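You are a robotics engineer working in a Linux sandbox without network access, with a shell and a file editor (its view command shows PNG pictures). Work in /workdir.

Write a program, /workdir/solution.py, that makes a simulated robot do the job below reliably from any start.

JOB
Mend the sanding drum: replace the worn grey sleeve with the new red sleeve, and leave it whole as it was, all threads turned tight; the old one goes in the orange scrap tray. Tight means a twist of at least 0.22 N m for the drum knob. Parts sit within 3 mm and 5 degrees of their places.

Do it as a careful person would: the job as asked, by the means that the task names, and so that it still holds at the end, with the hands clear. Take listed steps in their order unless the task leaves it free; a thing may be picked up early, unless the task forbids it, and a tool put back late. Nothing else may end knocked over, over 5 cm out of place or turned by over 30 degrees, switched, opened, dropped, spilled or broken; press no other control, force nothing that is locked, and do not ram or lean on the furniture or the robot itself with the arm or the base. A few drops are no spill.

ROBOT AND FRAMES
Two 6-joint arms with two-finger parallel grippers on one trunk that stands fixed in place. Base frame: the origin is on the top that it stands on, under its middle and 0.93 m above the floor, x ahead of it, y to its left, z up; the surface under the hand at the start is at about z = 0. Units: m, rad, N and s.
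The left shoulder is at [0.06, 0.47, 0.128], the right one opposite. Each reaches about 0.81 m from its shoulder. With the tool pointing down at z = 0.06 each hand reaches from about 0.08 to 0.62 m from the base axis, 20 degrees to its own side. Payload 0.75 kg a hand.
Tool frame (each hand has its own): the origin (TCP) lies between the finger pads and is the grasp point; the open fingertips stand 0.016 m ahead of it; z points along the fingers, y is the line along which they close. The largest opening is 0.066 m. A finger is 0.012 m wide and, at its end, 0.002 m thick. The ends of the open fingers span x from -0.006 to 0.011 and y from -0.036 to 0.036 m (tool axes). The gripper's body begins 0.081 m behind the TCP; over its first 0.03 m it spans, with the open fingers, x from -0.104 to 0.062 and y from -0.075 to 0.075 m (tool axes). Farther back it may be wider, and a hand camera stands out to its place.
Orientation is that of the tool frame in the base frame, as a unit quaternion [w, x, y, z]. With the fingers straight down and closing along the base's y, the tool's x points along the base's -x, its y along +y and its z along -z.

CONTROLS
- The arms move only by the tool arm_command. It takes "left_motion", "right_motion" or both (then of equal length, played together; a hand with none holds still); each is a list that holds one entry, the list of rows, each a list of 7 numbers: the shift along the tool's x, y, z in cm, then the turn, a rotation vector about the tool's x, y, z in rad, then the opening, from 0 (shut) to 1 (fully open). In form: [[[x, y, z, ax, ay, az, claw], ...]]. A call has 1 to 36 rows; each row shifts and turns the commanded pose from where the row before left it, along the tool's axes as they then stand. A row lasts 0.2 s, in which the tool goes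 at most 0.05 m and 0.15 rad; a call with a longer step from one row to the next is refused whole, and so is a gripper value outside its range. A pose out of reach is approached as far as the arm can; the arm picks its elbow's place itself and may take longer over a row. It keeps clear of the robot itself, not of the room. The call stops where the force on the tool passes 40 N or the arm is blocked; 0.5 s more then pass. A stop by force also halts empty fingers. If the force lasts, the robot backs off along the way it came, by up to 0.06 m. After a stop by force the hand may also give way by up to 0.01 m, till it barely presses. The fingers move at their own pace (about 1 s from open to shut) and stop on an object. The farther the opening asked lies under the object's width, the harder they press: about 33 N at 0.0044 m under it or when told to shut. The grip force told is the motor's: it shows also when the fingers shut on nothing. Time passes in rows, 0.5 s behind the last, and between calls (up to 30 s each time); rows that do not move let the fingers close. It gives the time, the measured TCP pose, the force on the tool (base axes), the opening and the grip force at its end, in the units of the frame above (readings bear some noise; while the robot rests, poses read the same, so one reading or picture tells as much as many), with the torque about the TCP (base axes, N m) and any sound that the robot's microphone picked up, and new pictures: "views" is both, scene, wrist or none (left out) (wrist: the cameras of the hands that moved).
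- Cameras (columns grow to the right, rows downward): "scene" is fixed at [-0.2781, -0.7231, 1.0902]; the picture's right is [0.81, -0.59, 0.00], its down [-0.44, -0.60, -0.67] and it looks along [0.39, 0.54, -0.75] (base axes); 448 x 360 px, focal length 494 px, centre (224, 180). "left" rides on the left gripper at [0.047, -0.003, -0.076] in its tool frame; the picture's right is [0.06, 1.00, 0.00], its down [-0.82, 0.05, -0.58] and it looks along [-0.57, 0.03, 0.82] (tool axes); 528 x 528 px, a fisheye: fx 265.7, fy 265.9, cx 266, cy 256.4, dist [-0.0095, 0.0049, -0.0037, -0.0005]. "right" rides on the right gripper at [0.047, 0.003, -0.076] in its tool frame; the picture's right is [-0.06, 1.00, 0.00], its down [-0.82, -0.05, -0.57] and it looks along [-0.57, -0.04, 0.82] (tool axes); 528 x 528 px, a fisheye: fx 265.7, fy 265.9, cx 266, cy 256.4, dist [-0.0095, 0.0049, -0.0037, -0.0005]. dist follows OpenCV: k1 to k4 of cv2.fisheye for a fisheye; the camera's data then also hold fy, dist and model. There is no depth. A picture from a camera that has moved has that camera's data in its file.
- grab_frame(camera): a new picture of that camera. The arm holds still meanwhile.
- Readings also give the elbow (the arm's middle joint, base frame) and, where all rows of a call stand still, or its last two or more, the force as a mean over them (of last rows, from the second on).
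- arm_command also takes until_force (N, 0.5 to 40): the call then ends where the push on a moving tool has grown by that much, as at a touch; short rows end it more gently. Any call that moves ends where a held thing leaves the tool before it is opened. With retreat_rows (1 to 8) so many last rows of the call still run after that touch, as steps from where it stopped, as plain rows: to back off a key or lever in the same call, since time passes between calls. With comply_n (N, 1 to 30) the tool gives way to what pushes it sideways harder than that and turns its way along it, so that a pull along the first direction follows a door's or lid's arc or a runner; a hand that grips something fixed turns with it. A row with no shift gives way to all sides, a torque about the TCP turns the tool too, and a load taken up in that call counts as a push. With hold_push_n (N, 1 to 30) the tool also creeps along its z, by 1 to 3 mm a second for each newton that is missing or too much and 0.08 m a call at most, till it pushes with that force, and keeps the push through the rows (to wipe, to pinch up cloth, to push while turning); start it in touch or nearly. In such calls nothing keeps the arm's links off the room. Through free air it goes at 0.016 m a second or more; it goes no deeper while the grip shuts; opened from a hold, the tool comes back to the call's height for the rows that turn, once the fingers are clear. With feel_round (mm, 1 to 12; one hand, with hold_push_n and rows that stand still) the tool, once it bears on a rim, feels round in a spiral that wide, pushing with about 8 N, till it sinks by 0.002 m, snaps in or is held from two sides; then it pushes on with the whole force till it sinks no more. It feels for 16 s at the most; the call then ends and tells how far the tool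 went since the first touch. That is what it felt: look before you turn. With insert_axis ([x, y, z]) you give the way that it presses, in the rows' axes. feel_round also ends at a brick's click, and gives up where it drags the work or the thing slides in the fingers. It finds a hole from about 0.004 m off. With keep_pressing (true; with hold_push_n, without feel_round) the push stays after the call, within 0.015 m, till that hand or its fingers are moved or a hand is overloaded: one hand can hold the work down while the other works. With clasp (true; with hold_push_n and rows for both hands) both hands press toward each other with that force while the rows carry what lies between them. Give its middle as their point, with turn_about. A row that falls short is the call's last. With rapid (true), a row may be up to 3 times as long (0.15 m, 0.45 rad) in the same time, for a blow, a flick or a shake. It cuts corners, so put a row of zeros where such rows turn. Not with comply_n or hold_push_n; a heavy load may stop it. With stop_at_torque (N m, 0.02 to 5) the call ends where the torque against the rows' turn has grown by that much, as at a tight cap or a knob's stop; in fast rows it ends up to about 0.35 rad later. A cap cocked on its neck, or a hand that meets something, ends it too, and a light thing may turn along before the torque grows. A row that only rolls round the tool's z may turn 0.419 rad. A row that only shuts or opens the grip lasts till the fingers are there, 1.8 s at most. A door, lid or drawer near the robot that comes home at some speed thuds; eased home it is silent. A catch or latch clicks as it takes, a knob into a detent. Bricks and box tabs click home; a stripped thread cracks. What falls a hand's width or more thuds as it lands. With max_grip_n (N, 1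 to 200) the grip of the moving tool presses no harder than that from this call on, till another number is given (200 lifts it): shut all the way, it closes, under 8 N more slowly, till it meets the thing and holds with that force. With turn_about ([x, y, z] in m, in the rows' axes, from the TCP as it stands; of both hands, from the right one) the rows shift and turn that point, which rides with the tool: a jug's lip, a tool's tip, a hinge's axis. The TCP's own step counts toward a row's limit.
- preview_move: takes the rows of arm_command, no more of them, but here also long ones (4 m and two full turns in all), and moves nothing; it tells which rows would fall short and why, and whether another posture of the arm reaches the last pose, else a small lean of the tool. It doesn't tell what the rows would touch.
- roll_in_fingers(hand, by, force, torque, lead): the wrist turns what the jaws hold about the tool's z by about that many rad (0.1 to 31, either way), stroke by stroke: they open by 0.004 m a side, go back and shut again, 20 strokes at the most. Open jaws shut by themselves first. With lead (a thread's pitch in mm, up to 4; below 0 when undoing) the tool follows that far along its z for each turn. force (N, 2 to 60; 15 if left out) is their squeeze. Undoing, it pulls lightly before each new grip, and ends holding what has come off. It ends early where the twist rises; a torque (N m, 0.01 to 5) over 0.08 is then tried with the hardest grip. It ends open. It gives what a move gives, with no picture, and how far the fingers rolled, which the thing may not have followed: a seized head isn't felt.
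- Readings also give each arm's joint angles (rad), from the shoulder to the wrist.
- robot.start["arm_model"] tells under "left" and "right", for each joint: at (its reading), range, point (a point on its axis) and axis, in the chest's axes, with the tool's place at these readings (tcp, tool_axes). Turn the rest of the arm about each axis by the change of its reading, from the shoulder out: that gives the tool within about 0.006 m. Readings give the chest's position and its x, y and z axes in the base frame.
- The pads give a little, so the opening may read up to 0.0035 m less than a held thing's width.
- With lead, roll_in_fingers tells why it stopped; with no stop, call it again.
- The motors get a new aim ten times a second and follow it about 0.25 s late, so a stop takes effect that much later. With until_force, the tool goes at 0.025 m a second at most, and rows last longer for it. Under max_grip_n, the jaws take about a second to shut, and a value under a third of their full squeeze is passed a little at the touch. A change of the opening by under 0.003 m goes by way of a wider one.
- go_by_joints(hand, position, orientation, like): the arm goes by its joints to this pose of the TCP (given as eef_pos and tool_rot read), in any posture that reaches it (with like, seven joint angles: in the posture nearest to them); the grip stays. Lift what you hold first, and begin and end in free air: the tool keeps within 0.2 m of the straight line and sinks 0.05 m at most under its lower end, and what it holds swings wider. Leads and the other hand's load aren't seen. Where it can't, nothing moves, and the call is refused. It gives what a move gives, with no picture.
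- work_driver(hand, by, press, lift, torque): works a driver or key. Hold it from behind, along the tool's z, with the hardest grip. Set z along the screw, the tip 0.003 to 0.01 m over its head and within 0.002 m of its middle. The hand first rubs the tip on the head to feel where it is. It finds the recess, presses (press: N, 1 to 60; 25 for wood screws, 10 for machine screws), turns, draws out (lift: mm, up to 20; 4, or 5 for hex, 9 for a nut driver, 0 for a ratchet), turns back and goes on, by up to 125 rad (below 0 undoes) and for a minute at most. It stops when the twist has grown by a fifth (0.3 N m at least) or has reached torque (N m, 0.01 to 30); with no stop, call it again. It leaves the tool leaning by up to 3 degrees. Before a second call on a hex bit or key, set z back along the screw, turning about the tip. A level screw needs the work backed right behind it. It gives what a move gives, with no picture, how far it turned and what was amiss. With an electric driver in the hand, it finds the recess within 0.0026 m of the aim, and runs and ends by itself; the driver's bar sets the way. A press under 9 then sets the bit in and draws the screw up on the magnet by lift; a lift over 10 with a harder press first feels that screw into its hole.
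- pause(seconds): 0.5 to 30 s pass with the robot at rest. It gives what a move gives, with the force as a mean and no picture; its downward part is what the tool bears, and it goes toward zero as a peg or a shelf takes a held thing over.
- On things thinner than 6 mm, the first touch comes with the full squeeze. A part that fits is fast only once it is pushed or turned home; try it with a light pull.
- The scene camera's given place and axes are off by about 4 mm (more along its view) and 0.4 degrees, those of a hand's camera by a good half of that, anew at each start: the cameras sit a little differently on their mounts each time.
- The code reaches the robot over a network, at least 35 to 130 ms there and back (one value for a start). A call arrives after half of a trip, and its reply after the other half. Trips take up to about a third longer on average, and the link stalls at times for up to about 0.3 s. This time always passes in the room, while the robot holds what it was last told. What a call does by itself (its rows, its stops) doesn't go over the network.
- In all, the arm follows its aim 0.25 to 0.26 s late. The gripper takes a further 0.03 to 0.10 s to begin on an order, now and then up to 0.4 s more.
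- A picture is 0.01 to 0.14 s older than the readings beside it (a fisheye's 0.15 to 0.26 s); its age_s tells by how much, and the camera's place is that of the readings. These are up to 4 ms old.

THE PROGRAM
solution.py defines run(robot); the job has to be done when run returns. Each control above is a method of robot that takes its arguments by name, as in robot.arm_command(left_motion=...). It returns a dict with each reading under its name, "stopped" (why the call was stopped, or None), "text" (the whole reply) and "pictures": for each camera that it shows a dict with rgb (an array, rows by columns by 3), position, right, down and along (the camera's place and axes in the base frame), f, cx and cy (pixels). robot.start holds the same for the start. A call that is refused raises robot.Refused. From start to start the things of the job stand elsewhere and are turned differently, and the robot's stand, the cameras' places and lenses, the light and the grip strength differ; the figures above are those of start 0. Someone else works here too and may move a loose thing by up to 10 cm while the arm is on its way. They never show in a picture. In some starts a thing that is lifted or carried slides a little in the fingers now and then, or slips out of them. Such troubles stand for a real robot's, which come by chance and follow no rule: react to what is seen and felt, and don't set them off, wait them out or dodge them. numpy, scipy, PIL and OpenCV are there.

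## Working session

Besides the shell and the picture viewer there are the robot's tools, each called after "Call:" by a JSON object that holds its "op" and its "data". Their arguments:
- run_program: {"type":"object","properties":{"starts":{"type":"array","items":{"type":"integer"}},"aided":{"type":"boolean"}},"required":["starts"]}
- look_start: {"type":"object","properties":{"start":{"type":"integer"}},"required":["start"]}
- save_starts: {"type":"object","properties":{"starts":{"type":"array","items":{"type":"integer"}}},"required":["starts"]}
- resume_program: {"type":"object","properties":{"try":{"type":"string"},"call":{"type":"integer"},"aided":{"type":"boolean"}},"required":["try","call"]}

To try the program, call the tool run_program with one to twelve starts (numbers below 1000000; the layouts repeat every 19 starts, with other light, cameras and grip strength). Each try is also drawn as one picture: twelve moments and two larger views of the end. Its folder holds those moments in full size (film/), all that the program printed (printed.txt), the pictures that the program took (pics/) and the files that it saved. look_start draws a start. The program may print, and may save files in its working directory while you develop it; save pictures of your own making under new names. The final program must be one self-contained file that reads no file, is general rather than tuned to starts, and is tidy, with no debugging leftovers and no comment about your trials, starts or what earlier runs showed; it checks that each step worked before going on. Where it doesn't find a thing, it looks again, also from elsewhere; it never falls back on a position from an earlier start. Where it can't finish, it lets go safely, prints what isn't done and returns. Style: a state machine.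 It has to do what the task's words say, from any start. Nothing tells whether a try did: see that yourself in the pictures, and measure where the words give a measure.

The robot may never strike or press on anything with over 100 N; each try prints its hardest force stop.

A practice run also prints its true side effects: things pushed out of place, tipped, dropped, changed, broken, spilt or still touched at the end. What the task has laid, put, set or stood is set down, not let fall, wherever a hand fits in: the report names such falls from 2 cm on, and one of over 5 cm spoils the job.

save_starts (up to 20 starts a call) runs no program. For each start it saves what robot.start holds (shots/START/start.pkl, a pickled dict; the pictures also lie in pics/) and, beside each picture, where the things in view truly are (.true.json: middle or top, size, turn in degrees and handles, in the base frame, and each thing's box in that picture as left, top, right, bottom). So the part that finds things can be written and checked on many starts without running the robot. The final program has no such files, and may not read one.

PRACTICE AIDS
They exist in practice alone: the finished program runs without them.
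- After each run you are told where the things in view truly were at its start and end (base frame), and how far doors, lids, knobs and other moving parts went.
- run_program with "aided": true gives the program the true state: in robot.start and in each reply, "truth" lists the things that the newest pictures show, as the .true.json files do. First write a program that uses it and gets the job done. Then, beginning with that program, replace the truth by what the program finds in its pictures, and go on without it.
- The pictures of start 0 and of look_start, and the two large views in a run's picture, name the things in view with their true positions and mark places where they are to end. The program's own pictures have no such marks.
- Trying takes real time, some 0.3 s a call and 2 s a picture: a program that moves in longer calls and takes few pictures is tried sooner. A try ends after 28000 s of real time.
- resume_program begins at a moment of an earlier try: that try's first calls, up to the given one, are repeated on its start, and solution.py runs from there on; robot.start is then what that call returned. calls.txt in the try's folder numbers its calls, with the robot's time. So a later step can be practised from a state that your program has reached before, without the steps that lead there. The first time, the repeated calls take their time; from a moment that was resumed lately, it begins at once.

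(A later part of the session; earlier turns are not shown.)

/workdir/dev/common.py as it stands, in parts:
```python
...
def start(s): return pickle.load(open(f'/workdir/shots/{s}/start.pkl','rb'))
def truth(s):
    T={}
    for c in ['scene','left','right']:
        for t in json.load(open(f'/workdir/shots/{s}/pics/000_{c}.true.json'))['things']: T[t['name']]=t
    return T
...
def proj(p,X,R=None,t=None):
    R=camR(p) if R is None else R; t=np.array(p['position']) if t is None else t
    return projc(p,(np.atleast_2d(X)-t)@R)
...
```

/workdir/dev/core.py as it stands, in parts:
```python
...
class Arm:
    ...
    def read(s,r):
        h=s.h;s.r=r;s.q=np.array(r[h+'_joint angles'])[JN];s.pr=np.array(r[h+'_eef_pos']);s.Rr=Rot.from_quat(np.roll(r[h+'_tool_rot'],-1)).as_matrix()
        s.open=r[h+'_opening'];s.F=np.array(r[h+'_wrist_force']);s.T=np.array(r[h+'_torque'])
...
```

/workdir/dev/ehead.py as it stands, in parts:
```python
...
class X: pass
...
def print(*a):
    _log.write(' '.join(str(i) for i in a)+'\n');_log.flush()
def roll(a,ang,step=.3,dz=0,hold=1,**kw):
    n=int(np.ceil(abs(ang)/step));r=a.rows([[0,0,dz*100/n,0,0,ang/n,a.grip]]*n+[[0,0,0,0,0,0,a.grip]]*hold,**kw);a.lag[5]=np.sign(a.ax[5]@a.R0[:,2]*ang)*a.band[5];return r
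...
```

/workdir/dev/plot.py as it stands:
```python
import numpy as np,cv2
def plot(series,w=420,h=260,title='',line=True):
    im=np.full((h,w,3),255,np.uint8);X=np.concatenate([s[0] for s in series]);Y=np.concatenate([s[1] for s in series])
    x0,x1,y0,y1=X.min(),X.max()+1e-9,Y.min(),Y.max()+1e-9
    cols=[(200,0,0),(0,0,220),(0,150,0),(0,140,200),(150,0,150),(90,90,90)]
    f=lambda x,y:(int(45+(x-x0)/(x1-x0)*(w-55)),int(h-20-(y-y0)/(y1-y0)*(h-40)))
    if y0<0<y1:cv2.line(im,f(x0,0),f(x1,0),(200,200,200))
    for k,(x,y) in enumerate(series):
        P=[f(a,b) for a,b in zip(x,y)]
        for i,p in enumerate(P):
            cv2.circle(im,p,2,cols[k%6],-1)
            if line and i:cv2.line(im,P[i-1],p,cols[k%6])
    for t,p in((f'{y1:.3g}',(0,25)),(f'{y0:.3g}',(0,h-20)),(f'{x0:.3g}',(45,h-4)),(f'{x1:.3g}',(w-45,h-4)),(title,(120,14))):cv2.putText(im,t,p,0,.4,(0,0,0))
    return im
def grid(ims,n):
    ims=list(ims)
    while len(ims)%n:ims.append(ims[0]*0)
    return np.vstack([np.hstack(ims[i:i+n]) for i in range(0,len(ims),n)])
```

View /workdir/dev/z1.png

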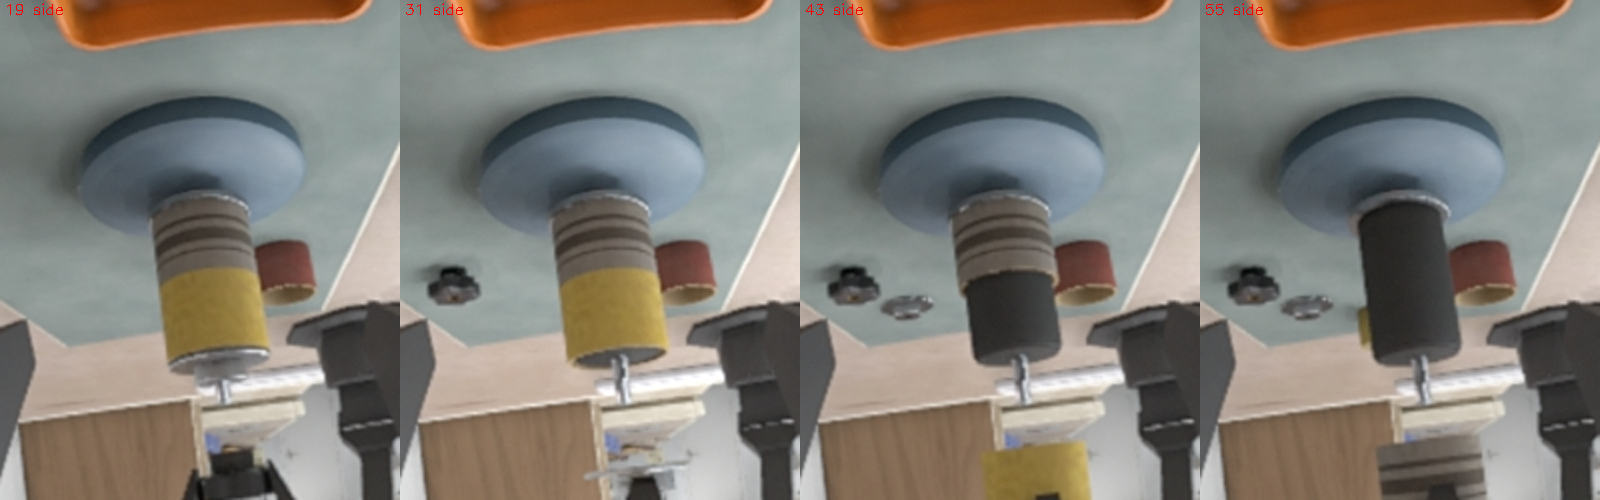

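View /workdir/dev/z2.png

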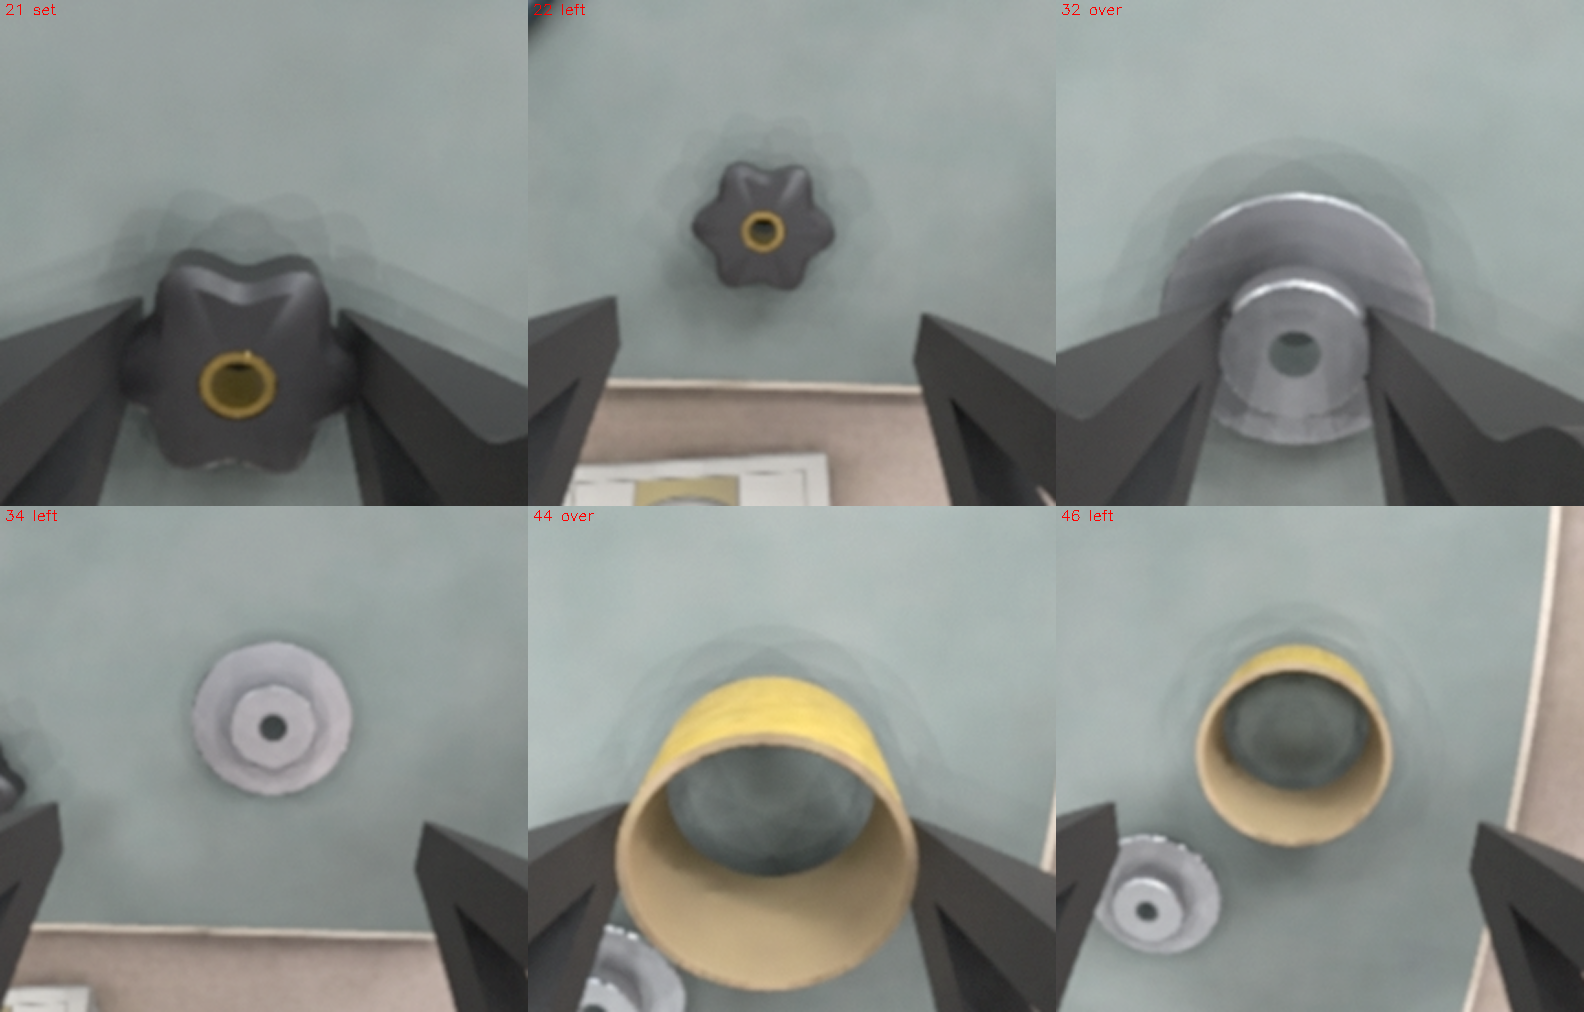

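```bash
mkdir -p /workdir/src; cd /workdir/src; cat > 0_head.py <<'E'
"""Mend the sanding drum: take it apart, scrap the worn sleeve, fit the new one and tighten the knob.

The hand cameras are located against the edge of the kit board, and every part is found by fitting
its outline. A state machine (class Job) works through the steps and checks each before the next.
Units are m, rad, N; a pose is a point p and a rotation matrix R.
"""
import cv2
import numpy as np
from scipy.ndimage import maximum_filter
from scipy.spatial.transform import Rotation

UP = np.array([0.0, 0.0, 1.0])
MAT_Z = 0.011                          # top of the kit board
BOARD_HALF = np.array([0.31, 0.155])


# ---------------------------------------------------------------- geometry

def rot(vector):
    return cv2.Rodrigues(np.asarray(vector, float))[0]


def rotvec(R):
    return Rotation.from_matrix(R).as_rotvec()


def orthonormal(M):
    u, _, v = np.linalg.svd(np.asarray(M, float))
    return u @ v


def unit(v):
    return v / (np.linalg.norm(v, axis=-1, keepdims=True) + 1e-12)


def wrap(angle, period=2 * np.pi):
    return (angle + period / 2) % period - period / 2


def at_height(p, z):
    return np.array([p[0], p[1], z])


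def apart(a, b):
    """Distance over the ground."""
    return np.linalg.norm((np.asarray(a)[..., :2] - np.asarray(b)[..., :2]), axis=-1)


def down(yaw, lean=0.0):
    """Tool pointing down, its camera facing along yaw, the fingertips leaning that way by lean."""
    return rot(UP * yaw) @ np.diag([-1.0, 1.0, -1.0]) @ rot([0, -lean, 0])


def yaw_of(R):
    return np.arctan2(-R[0, 1], R[1, 1])


def tilt_of(R):
    return np.arccos(np.clip(R[2, 2], -1, 1))


def grid(*axes):
    return np.stack(np.meshgrid(*axes, indexing='ij'), -1).reshape(-1, len(axes))


def span(half, step):
    n = int(round(half / step))
    return np.arange(-n, n + 1) * step


def robust_step(residual, error, sigma, scale):
    """One Gauss-Newton step on six pose parameters; error is their distance from the prior."""
    r = residual(np.zeros(6))
    J = np.stack([(residual(d) - r) / 1e-5 for d in np.eye(6) * 1e-5], 1)
    w = 1 / (1 + (r / scale) ** 2) ** 2 / max(scale, 0.7) ** 2
    prior = np.diag(1 / np.square(sigma))
    return -np.linalg.solve(J.T @ (J * w[:, None]) + prior, J.T @ (w * r) + prior @ error), r


def peak(profiles, offsets, score):
    """Sub-sample place of the best-scoring peak in each row of profiles."""
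    k = score[:, 1:-1].argmax(1) + 1
    i = np.arange(len(k))
    a, b, c = profiles[i, k - 1], profiles[i, k], profiles[i, k + 1]
    shift = np.clip((a - c) / np.minimum(a - 2 * b + c, -1e-6) / 2, -1, 1)
    return offsets[k] + shift * (offsets[1] - offsets[0]), score[i, k]

E
cat > 1_view.py <<'E'

# ---------------------------------------------------------------- pictures

# Colours relative to the mat: log(R/G), log(B/G), log brightness, and the spread of each.
COLOURS = {
    'blue': ((-0.12, 0.16, -0.1), (0.09, 0.06, 0.6)),
    'red': ((0.58, -0.12, -0.7), (0.18, 0.12, 0.8)),
    'yellow': ((0.24, -0.78, -0.1), (0.14, 0.18, 0.7)),
    'grey': ((0.15, -0.07, -0.5), (0.08, 0.07, 0.6)),
    'tan': ((0.25, -0.36, -0.2), (0.11, 0.11, 0.7)),
    'orange': ((0.66, -0.62, -0.1), (0.18, 0.24, 0.5)),
    'black': ((0.08, 0.04, -1.0), (0.10, 0.08, 0.45)),
    'steel': ((0.09, 0.05, 0.05), (0.06, 0.05, 0.5)),
    'brass': ((0.28, -0.80, -0.4), (0.16, 0.35, 0.6)),
}

# Straight edges of a finger's outline (mm, tool frame, from its pad): ends and outward direction.
FINGER_EDGES = (((7.0, 0, 17.1), (-0.2, 0, 17.2), (0, -1, 0), 5),
                ((-3.1, 0.4, 13.4), (-17.4, 4.4, -25.3), (-1, -1, 0), 14),
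                ((8.7, 4.3, 13.5), (13.3, 13.5, -8.8), (1, 0, 1), 12))
FINGER_OUTLINE = ((-27, 7, -50), (-19.1, 4.9, -30), (-1.7, 0, 17.2), (8, 0, 17.1), (8.2, 3.3, 16),
                  (14.6, 16, -15), (21, 32, -46), (21, 70, -60), (-20, 70, -66))


def finger_points(points, opening, side):
    return (np.array(points) / 1000 + [0, opening / 2, 0]) * [1, side, 1]


class View:
    """A picture of a hand camera and the pose (t, R) from which it was taken."""

    def __init__(self, picture):
        self.lens = picture
        self.rgb = picture['rgb'].astype(np.float32)
        self.t = np.array(picture['position'], float)
        self.R = orthonormal(np.array([picture['right'], picture['down'], picture['along']]).T)
        self.log = np.log(cv2.GaussianBlur(self.rgb, (0, 0), 0.6) + 12)
        self.clear = np.zeros(self.rgb.shape[:2], np.float32)
        cv2.circle(self.clear, (int(picture['cx']), int(picture['cy'])), 275, 1, -1)
        self.clear[:3] = self.clear[425:] = self.clear[:, :3] = self.clear[:, -3:] = 0
        self.mat = np.median(self.rgb[20:200, 100:430].reshape(-1, 3), 0)
        self.cache = {}

    def project(self, X, t=None, R=None):
        C = (X - (self.t if t is None else t)) @ (self.R if R is None else R)
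        lens = self.lens
        r = np.hypot(C[..., 0], C[..., 1]) + 1e-12
        angle = np.arctan2(r, C[..., 2])
        gain = angle * np.polyval([*lens['dist'][::-1], 1], angle * angle) / r
        return np.stack([lens['cx'] + lens['f'] * gain * C[..., 0],
                         lens['cy'] + lens['fy'] * gain * C[..., 1]], -1)

    @staticmethod
    def sample(image, uv):
        flat = uv.reshape(-1, 2).astype(np.float32)
        padded = np.resize(flat, (len(flat) // 1024 + 1, 1024, 2))
        values = cv2.remap(image, padded, None, cv2.INTER_LINEAR)
        return values.reshape(-1, *image.shape[2:])[:len(flat)].reshape(uv.shape[:-1] + image.shape[2:])

    def shows(self, X):
        return self.sample(self.clear, self.project(X)) > 0.99

    def normals(self, P, tangents, outward=None):
        """Picture points of the edge points P, and the edge's normals there."""
        uv = self.project(P)
        along = self.project(P + tangents * 1e-4) - uv
        n = unit(along[..., ::-1] * [1, -1])
        if outward is not None:
            n *= np.sign(((self.project(P + outward * 1e-4) - uv) * n).sum(-1, keepdims=True))
        return uv, n

    def profiles(self, image, uv, n, offsets):
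        return self.sample(image, uv[:, None] + offsets[None, :, None] * n[:, None])

    def hide_fingers(self, p, R, opening):
        for side in (1, -1):
            corners = finger_points(FINGER_OUTLINE, opening, side) @ R.T + p
            outline = np.concatenate([np.linspace(a, b, 8) for a, b in zip(corners, np.roll(corners, -1, 0))])
            polygon = [self.project(outline).round().astype(np.int32)]
            cv2.fillPoly(self.clear, polygon, 0)
            cv2.polylines(self.clear, polygon, True, 0, 5)

    def colour(self, name):
        """How much each pixel looks like this colour, from 0 to 1."""
        if name not in self.cache:
            L = np.log((cv2.GaussianBlur(self.rgb, (0, 0), 0.8) + 4) / (self.mat + 4))
            tone = np.stack([L[..., 0] - L[..., 1], L[..., 2] - L[..., 1], L.mean(2)], -1)
            mean, spread = COLOURS[name]
            self.cache[name] = np.exp(-0.5 * (((tone - mean) / spread) ** 2).sum(2)).astype(np.float32)
        return self.cache[name]

    def edge_score(self, uv, n):
        """How clearly an edge with normal n passes through uv, from 0 to 1."""
        if 'edges' not in self.cache:
            gx, gy = (cv2.Sobel(self.log, cv2.CV_32F, *d) / 8 for d in ((1, 0), (0, 1)))
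            S = np.stack([(gx * gx).sum(2), (gx * gy).sum(2), (gy * gy).sum(2)], -1)
            strength = cv2.dilate(S[..., 0] + S[..., 2], np.ones((3, 3)))
            self.cache['edges'] = S / (strength + 0.02 ** 2)[..., None] * self.clear[..., None]
        S = self.sample(self.cache['edges'], uv)
        return S[..., 0] * n[..., 0] ** 2 + 2 * S[..., 1] * n[..., 0] * n[..., 1] + S[..., 2] * n[..., 1] ** 2

    def nearest_edges(self, uv, n, reach):
        """For each point, the offset along n to the most likely edge, and whether there is one."""
        offsets = span(reach + 1, 0.5)
        L = self.profiles(np.sqrt(self.rgb + 4), uv, n, span(reach + 2, 0.5))
        slope = np.linalg.norm(L[:, 4:] - L[:, :-4], axis=2)
        crest = (slope >= np.roll(slope, 1, 1)) & (slope >= np.roll(slope, -1, 1)) & (slope > 0.25)
        offset, score = peak(slope, offsets, crest * np.sqrt(slope) / (1 + (offsets / reach) ** 2))
        return offset, score > 0

    def fit_mount(self, p, R, opening):
        """The camera's pose in the tool frame, from the outline of the fingers."""
        t0, R0 = self.t, self.R = R.T @ (self.t - p), R.T @ self.R
        P, T, N = (np.concatenate(x) for x in zip(*[
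            (finger_points(np.linspace(a, b, count), opening, side),
             np.tile(unit(np.subtract(b, a)) * [1, side, 1], (count, 1)),
             np.tile(np.multiply(outward, [1, side, 1]), (count, 1)))
            for side in (1, -1) for a, b, outward, count in FINGER_EDGES]))
        for reach, scale in ((20, 5), (10, 2), (5, 1), (3, 0.5)):
            uv, n = self.normals(P, T, N)
            L = self.profiles(self.rgb, uv, n, span(reach + 2, 0.5)).mean(2)
            rise = (L[:, 5:-3] - L[:, 3:-5]) * (L[:, :-8] < 80)
            offset, score = peak(rise, span(reach, 0.5), rise)
            good = score > 8
            r = self.fit_camera(P[good], (uv + offset[:, None] * n)[good], n[good],
                                t0, R0, (0.002, 0.003), scale)
        return self.t, self.R, np.sum(np.abs(r) < 1) / len(P)

    def fit_camera(self, P, seen, n, t0, R0, sigma, scale):
        """Move the camera so that the points P fall on the edges seen; returns what is left, in pixels."""
        for _ in range(4):
            d, r = robust_step(
                lambda d: ((self.project(P, self.t + d[:3], rot(d[3:]) @ self.R) - seen) * n).sum(1),
                np.r_[self.t - t0, rotvec(self.R @ R0.T)], np.repeat(sigma, 3), scale)
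            self.t, self.R = self.t + d[:3], rot(d[3:]) @ self.R
        return r


class Board:
    """The kit board, whose cream border is the reference for the cameras."""

    def __init__(self, x, y, yaw):
        self.p, self.R, self.yaw = np.array([x, y, MAT_Z]), rot(UP * yaw), yaw
        self.edge, self.tangents, self.outward = self.outline(0.004, 0.005)

    def outline(self, inset, step):
        half = BOARD_HALF - inset
        rows = []
        for k in (0, 1):
            along, across = self.R[:, k], self.R[:, 1 - k]
            rows += [(self.p + along * u + side * across * half[1 - k], along, side * across)
                     for side in (1, -1) for u in span(half[k] - 0.008, step)]
        return [np.array(x) for x in zip(*rows)]

    def margin(self, X):
        """How far inside the board's edge these points lie."""
        return (BOARD_HALF - np.abs((X[..., :2] - self.p[:2]) @ self.R[:2, :2])).min(-1)

    def spots(self, step, inset):
        local = grid(span(BOARD_HALF[0] - inset, step), span(BOARD_HALF[1] - inset, step), [0.0])
        return local @ self.R.T + self.p

    def find_border(self, view, reach):
        """Where the green of the mat gives way to the border, near each expected edge point."""
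        uv, n = view.normals(self.edge, self.tangents, self.outward)
        rgb = view.profiles(view.rgb, uv, n, span(reach + 9, 0.5))
        light, red = rgb.sum(2) + 1, rgb[..., 0]
        warmth = (red - rgb[..., 1]) / light

        def at(A, k):
            return A[:, 18 + k:A.shape[1] - 18 + k]

        rise = (at(red, 1) - at(red, -1)) / (at(red, -6) + 10)
        inside = (at(warmth, -5) + at(warmth, -9) + at(warmth, -14)) / 3
        outside = (at(warmth, 8) + at(warmth, 12) + at(warmth, 17)) / 3
        likely = ((outside - inside > 0.018) & (inside < 0.012) & (inside > -0.11) & (outside < 0.12)
                  & (at(light, -14) > 120) & (at(light, 17) > 150) & (at(light, 3) > at(light, -8) * 1.05)
                  & (np.abs(at(light, -14) / at(light, -6) - 1) < 0.2)
                  & (rise >= np.roll(rise, 1, 1)) & (rise >= np.roll(rise, -1, 1)))
        offset, score = peak(rise, span(reach, 0.5), rise * likely)
        good = score > 0.04
        return self.edge[good], (uv + offset[:, None] * n)[good], n[good]

    def locate(self, view, rough):
        """Correct the view's pose by the border; returns how many edge points agree."""
        t0, R0 = view.t, view.R
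        stages = ((40, 12), (20, 5), (8, 2), (4, 1), (3, 0.6)) if rough else ((10, 3), (5, 1), (3, 0.6))
        for reach, scale in stages:
            r = view.fit_camera(*self.find_border(view, reach), t0, R0,
                                (0.01, 0.07) if rough else (0.002, 0.008), scale)
        inside = self.spots(0.01, 0.015)
        tones = view.sample(view.rgb, view.project(inside))[view.shows(inside)]
        if len(tones) > 30:
            greenness = np.log((tones[:, 1] + 4) ** 2 / (tones[:, 0] + 4) / (tones[:, 2] + 4))
            view.mat = np.median(tones[np.abs(greenness - np.percentile(greenness, 65)) < 0.06], 0)
        return int(np.sum(np.abs(r) < 1.2))

    @staticmethod
    def search(view):
        """Likely places of the board: rectangles that are greener inside than outside."""
        cell = 0.01
        xs, ys = np.arange(-0.3, 0.9, cell), np.arange(-0.7, 0.7, cell)
        ground = grid(xs, ys, [MAT_Z])
        smooth = np.log(cv2.GaussianBlur(view.rgb, (0, 0), 2) + 4)
        green = view.sample(smooth[..., 1] - smooth[..., 0], view.project(ground))
        green = np.where(view.shows(ground), green, np.nan).reshape(len(xs), len(ys))
        centres = grid(np.arange(0.12, 0.5, cell), span(0.28, cell))
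        ranked = []
        for yaw in np.radians(np.arange(-180, 0, 3)):
            edge, _, outward = Board(0, 0, yaw).outline(0, 0.04)
            inner, outer = (green[tuple(np.round(
                (centres[:, None] + (edge + outward * d)[:, :2] - [xs[0], ys[0]]) / cell).astype(int).T)]
                for d in (-0.018, 0.018))
            score = np.nansum(np.clip(inner - outer, -0.1, 0.14) - 0.04, 0)
            ranked.append((score.max(), *centres[score.argmax()], yaw))
        return [Board(*row[1:]) for row in sorted(ranked, reverse=True)[:3]]

E
cd ../dev; cat > ld.py <<'E'
import sys,glob,pickle,time,json
from common import start,truth,dots
from plot import grid as sheet
def build(*names):
    return ''.join(open(f).read() for f in sorted(glob.glob('/workdir/src/[0-9]*.py')) if not names or f.split('/')[-1][0] in names)
exec(compile(build(),'sol','exec'))
np.set_printoptions(linewidth=200,suppress=True,precision=4)
def quat(q): return Rotation.from_quat(np.roll(q,-1)).as_matrix()
def log(n): return pickle.load(open(sorted(glob.glob(f'/workdir/runs/{n:03d}_*'))[0]+'/log.pkl','rb'))
E
cat > v1.py <<'E'
from ld import *
ims=[]
for s in range(19):
    st=start(s);T=truth(s);b=T.get('sanding drum kit board')
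    for h in('left','right'):
        p,R,o=np.array(st[h+'_eef_pos']),quat(st[h+'_tool_rot']),st[h+'_opening']
        mt,mR,q=View(st['pictures'][h]).fit_mount(p,R,o)
        t0=time.time();res=[]
        V=View(st['pictures'][h]);V.t,V.R=p+R@mt,R@mR;V.hide_fingers(p,R,o)
        for B in Board.search(V):
            V.t,V.R=p+R@mt,R@mR;n=B.locate(V,True);res.append((n,B.p[:2].round(2).tolist(),round(np.degrees(B.yaw))))
        print(s,h[0],(mt*1000).round(1),round(q,2),p[:2].round(2),res,b and (b['centre'][:2],b['yaw']),V.mat,round(time.time()-t0,1))
        if s in(0,4):ims.append((V.rgb[...,::-1]*(.4+.6*V.clear[...,None])+40*(1-V.clear[...,None])*[0,0,1]).astype(np.uint8))
cv2.imwrite('z.png',sheet(ims[:2],2))
E
python v1.py
```

```text
0 l [ 46.3  -2.1 -73.5] 1.0 [0.27 0.11] [(180, [0.22, 0.02], -81), (179, [0.25, 0.02], -75), (177, [0.24, 0.01], -78)] ([0.243, 0.024], -86.0) [103.5    115.6875 120.9941] 1.4
0 r [ 46.1   2.5 -75.1] 0.97 [ 0.31 -0.16] [(176, [0.24, 0.02], -90), (179, [0.24, 0.02], -87), (180, [0.24, 0.02], -84)] ([0.243, 0.024], -86.0) [120.5312 130.2188 133.2344] 0.9
1 l [ 49.4  -1.7 -75.4] 0.89 [0.4  0.47] [(113, [0.13, 0.13], -12), (114, [0.26, -0.06], -99), (110, [0.13, 0.15], -15)] None [166.6406 172.4326 165.9297] 0.9
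1 r [ 47.    1.7 -74.5] 0.97 [ 0.4  -0.45] [(132, [0.3, -0.07], -102), (132, [0.32, -0.07], -105), (129, [0.31, -0.08], -99)] None [140.6445 151.0605 149.5938] 0.9
2 l [ 44.8  -2.1 -73.3] 0.89 [0.27 0.11] [(242, [0.33, -0.03], -93), (242, [0.33, -0.03], -96), (242, [0.32, -0.01], -99)] ([0.333, -0.026], -97.0) [134.3828 147.2461 149.1377] 0.9
2 r [ 48.2   3.4 -76.9] 0.87 [ 0.32 -0.14] [(258, [0.33, -0.02], -96), (258, [0.34, -0.03], -99), (257, [0.33, -0.02], -93)] ([0.333, -0.026], -97.0) [111.9688 126.9062 131.    ] 0.9
3 l [ 44.7  -3.7 -73.8] 1.0 [0.4  0.47] [(115, [0.26, 0.03], -84), (117, [0.24, 0.03], -87), (119, [0.24, 0.03], -90)] ([0.283, 0.012], -82.0) [113.0566 119.0625 114.1504] 1.0
3 r [ 46.2   0.5 -77.5] 1.0 [ 0.3  -0.18] [(206, [0.28, 0.02], -81), (206, [0.29, 0.02], -84), (206, [0.27, 0.02], -78)] ([0.283, 0.012], -82.0) [113.4062 120.4375 114.9902] 1.1
4 l [ 49.9  -2.9 -77. ] 0.82 [0.29 0.2 ] [(238, [0.31, 0.06], -81), (238, [0.3, 0.05], -87), (238, [0.31, 0.05], -84)] ([0.314, 0.077], -83.0) [114.     118.2637 109.7852] 1.0
4 r [ 49.3   1.4 -77.7] 0.94 [ 0.29 -0.05] [(260, [0.33, 0.06], -84), (260, [0.32, 0.06], -81), (260, [0.33, 0.05], -87)] ([0.314, 0.077], -83.0) [127.5098 126.4766 117.9121] 1.2
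5 l [ 46.9  -2.2 -72. ] 1.0 [0.4  0.47] [(109, [0.19, 0.01], -171), (111, [0.35, -0.11], -84), (108, [0.18, 0.03], -174)] ([0.367, -0.136], -83.0) [122.7139 137.6768 133.    ] 0.9
5 r [ 44.8   3.6 -76.2] 0.98 [ 0.33 -0.42] [(200, [0.33, -0.14], -75), (200, [0.34, -0.14], -78), (200, [0.34, -0.14], -81)] ([0.367, -0.136], -83.0) [131.5776 141.4531 135.625 ] 0.9
6 l [ 47.9  -1.8 -73.7] 1.0 [0.3  0.47] [(163, [0.24, -0.03], -93), (160, [0.23, -0.04], -96), (165, [0.25, -0.05], -90)] ([0.269, -0.065], -92.0) [130.7656 142.9375 140.3223] 1.0
6 r [ 47.3   3.  -76.8] 0.97 [ 0.31 -0.28] [(288, [0.29, -0.07], -90), (287, [0.27, -0.07], -93), (287, [0.28, -0.07], -96)] ([0.269, -0.065], -92.0) [144.     156.0215 153.5391] 1.0
7 l [ 47.2   0.  -77.7] 0.98 [0.27 0.1 ] [(253, [0.29, 0.03], -90), (253, [0.29, 0.02], -87), (253, [0.29, 0.03], -84)] ([0.305, 0.049], -88.0) [130.9033 139.709  136.7153] 1.3
7 r [ 44.7   1.8 -76. ] 1.0 [ 0.27 -0.1 ] [(259, [0.31, 0.03], -84), (259, [0.31, 0.03], -87), (259, [0.3, 0.03], -81)] ([0.305, 0.049], -88.0) [108.71   118.0371 115.1201] 1.7
8 l [ 47.7  -0.9 -76.2] 1.0 [0.4  0.47] [(106, [0.27, -0.06], -87), (104, [0.26, -0.05], -90), (102, [0.12, 0.12], -3)] ([0.264, -0.058], -92.0) [ 98.5    106.708   95.5859] 1.4
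8 r [ 44.5   3.2 -73.6] 0.97 [ 0.34 -0.35] [(147, [0.26, -0.05], -96), (149, [0.26, -0.05], -93), (146, [0.27, -0.05], -99)] ([0.264, -0.058], -92.0) [122.2031 128.2461 118.4502] 1.3
9 l [ 46.9  -4.5 -77.2] 0.9 [0.28 0.07] [(199, [0.26, 0.0], -81), (199, [0.27, -0.01], -75), (199, [0.26, 0.0], -78)] ([0.28, 0.019], -84.0) [113.7207 118.7188 112.6191] 1.1
9 r [ 48.6   2.1 -72.9] 0.97 [ 0.29 -0.21] [(205, [0.26, 0.03], -81), (206, [0.27, 0.03], -84), (208, [0.25, 0.03], -87)] ([0.28, 0.019], -84.0) [126.4297 141.1006 138.019 ] 1.1
10 l [ 48.1  -3.3 -74.4] 0.92 [0.27 0.11] [(280, [0.27, 0.04], -75), (280, [0.28, 0.05], -78), (280, [0.28, 0.04], -81)] ([0.296, 0.053], -81.0) [166.0938 180.2969 176.0273] 1.2
10 r [ 45.5   3.9 -77.9] 0.95 [ 0.27 -0.1 ] [(226, [0.29, 0.04], -81), (226, [0.3, 0.04], -84), (227, [0.28, 0.04], -78)] ([0.296, 0.053], -81.0) [142.8535 147.3125 140.1562] 1.0
11 l [ 45.6  -0.9 -72. ] 0.98 [0.26 0.13] [(258, [0.28, 0.04], -90), (258, [0.27, 0.04], -93), (257, [0.28, 0.02], -96)] ([0.281, 0.026], -95.0) [139.0596 139.0107 124.3564] 0.9
11 r [ 47.2  -0.4 -75.8] 0.95 [ 0.32 -0.15] [(207, [0.27, 0.01], -93), (207, [0.27, 0.01], -96), (208, [0.27, 0.01], -90)] ([0.281, 0.026], -95.0) [129.2266 138.5332 127.    ] 1.0
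12 l [ 47.4  -3.  -73.9] 1.0 [0.3  0.47] [(132, [0.23, -0.05], -87), (134, [0.24, -0.05], -84), (139, [0.23, -0.07], -90)] None [115.375  125.5801 126.9365] 1.2
12 r [ 46.    3.8 -70.7] 0.98 [ 0.25 -0.34] [(243, [0.25, -0.05], -90), (246, [0.25, -0.05], -87), (246, [0.25, -0.05], -84)] None [136.     148.6191 150.8936] 1.2
13 l [ 45.9  -1.8 -75. ] 0.92 [0.28 0.07] [(248, [0.31, -0.05], -75), (248, [0.3, -0.03], -81), (248, [0.31, -0.05], -78)] ([0.283, -0.036], -83.0) [141.1611 148.9731 143.2422] 0.9
13 r [ 49.5   4.5 -79.3] 0.97 [ 0.31 -0.18] [(227, [0.27, -0.05], -81), (227, [0.27, -0.04], -84), (227, [0.27, -0.05], -87)] ([0.283, -0.036], -83.0) [135.3125 141.3691 135.5312] 0.9
14 l [ 46.5  -4.5 -74.1] 0.98 [0.29 0.05] [(214, [0.24, -0.07], -96), (214, [0.24, -0.06], -99), (215, [0.23, -0.07], -93)] ([0.25, -0.042], -94.0) [115.25   115.7324 106.4375] 0.9
14 r [ 48.9   3.6 -72.2] 0.97 [ 0.29 -0.2 ] [(183, [0.24, -0.02], -99), (182, [0.25, -0.02], -96), (182, [0.25, -0.02], -93)] ([0.25, -0.042], -94.0) [117.5195 133.2188 125.5947] 0.9
15 l [ 48.2  -6.4 -76.5] 0.95 [0.27 0.12] [(274, [0.3, 0.06], -90), (275, [0.3, 0.05], -87), (274, [0.29, 0.06], -93)] ([0.286, 0.045], -94.0) [134.9902 149.4375 150.6836] 1.3
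15 r [ 47.3   3.5 -77.1] 0.97 [ 0.28 -0.09] [(220, [0.27, 0.09], -90), (221, [0.28, 0.06], -93), (220, [0.29, 0.11], -102)] ([0.286, 0.045], -94.0) [158.9155 168.2676 163.4971] 1.0
16 l [ 48.   -3.5 -74.7] 0.81 [0.31 0.17] [(234, [0.33, 0.05], -87), (234, [0.31, 0.05], -93), (234, [0.32, 0.05], -90)] ([0.341, 0.057], -89.0) [106.5747 108.8394 104.9604] 1.4
16 r [ 48.9   4.2 -75.1] 0.97 [ 0.28 -0.06] [(225, [0.32, 0.06], -87), (225, [0.33, 0.09], -90), (225, [0.34, 0.07], -93)] ([0.341, 0.057], -89.0) [114.8984 120.5273 119.0898] 1.8
17 l [ 44.5  -4.5 -72.9] 1.0 [0.28 0.08] [(205, [0.27, -0.01], -75), (205, [0.28, -0.02], -72), (205, [0.27, -0.02], -81)] ([0.287, -0.007], -78.0) [141.498  142.     135.9297] 1.5
17 r [ 46.2   3.2 -74.4] 1.0 [ 0.29 -0.2 ] [(222, [0.29, 0.0], -78), (222, [0.29, 0.0], -75), (223, [0.29, 0.0], -81)] ([0.287, -0.007], -78.0) [133.8418 145.     144.1406] 1.3
18 l [ 49.2  -4.5 -77.1] 0.97 [0.28 0.07] [(223, [0.27, -0.03], -81), (222, [0.25, -0.03], -84), (223, [0.28, -0.05], -75)] ([0.25, -0.046], -84.0) [109.6616 115.4707 112.8125] 0.9
18 r [ 47.4   2.2 -74.9] 0.97 [ 0.29 -0.21] [(229, [0.24, -0.07], -81), (229, [0.25, -0.07], -78), (229, [0.25, -0.07], -84)] ([0.25, -0.046], -84.0) [105.6367 118.2666 118.2188] 1.0
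```

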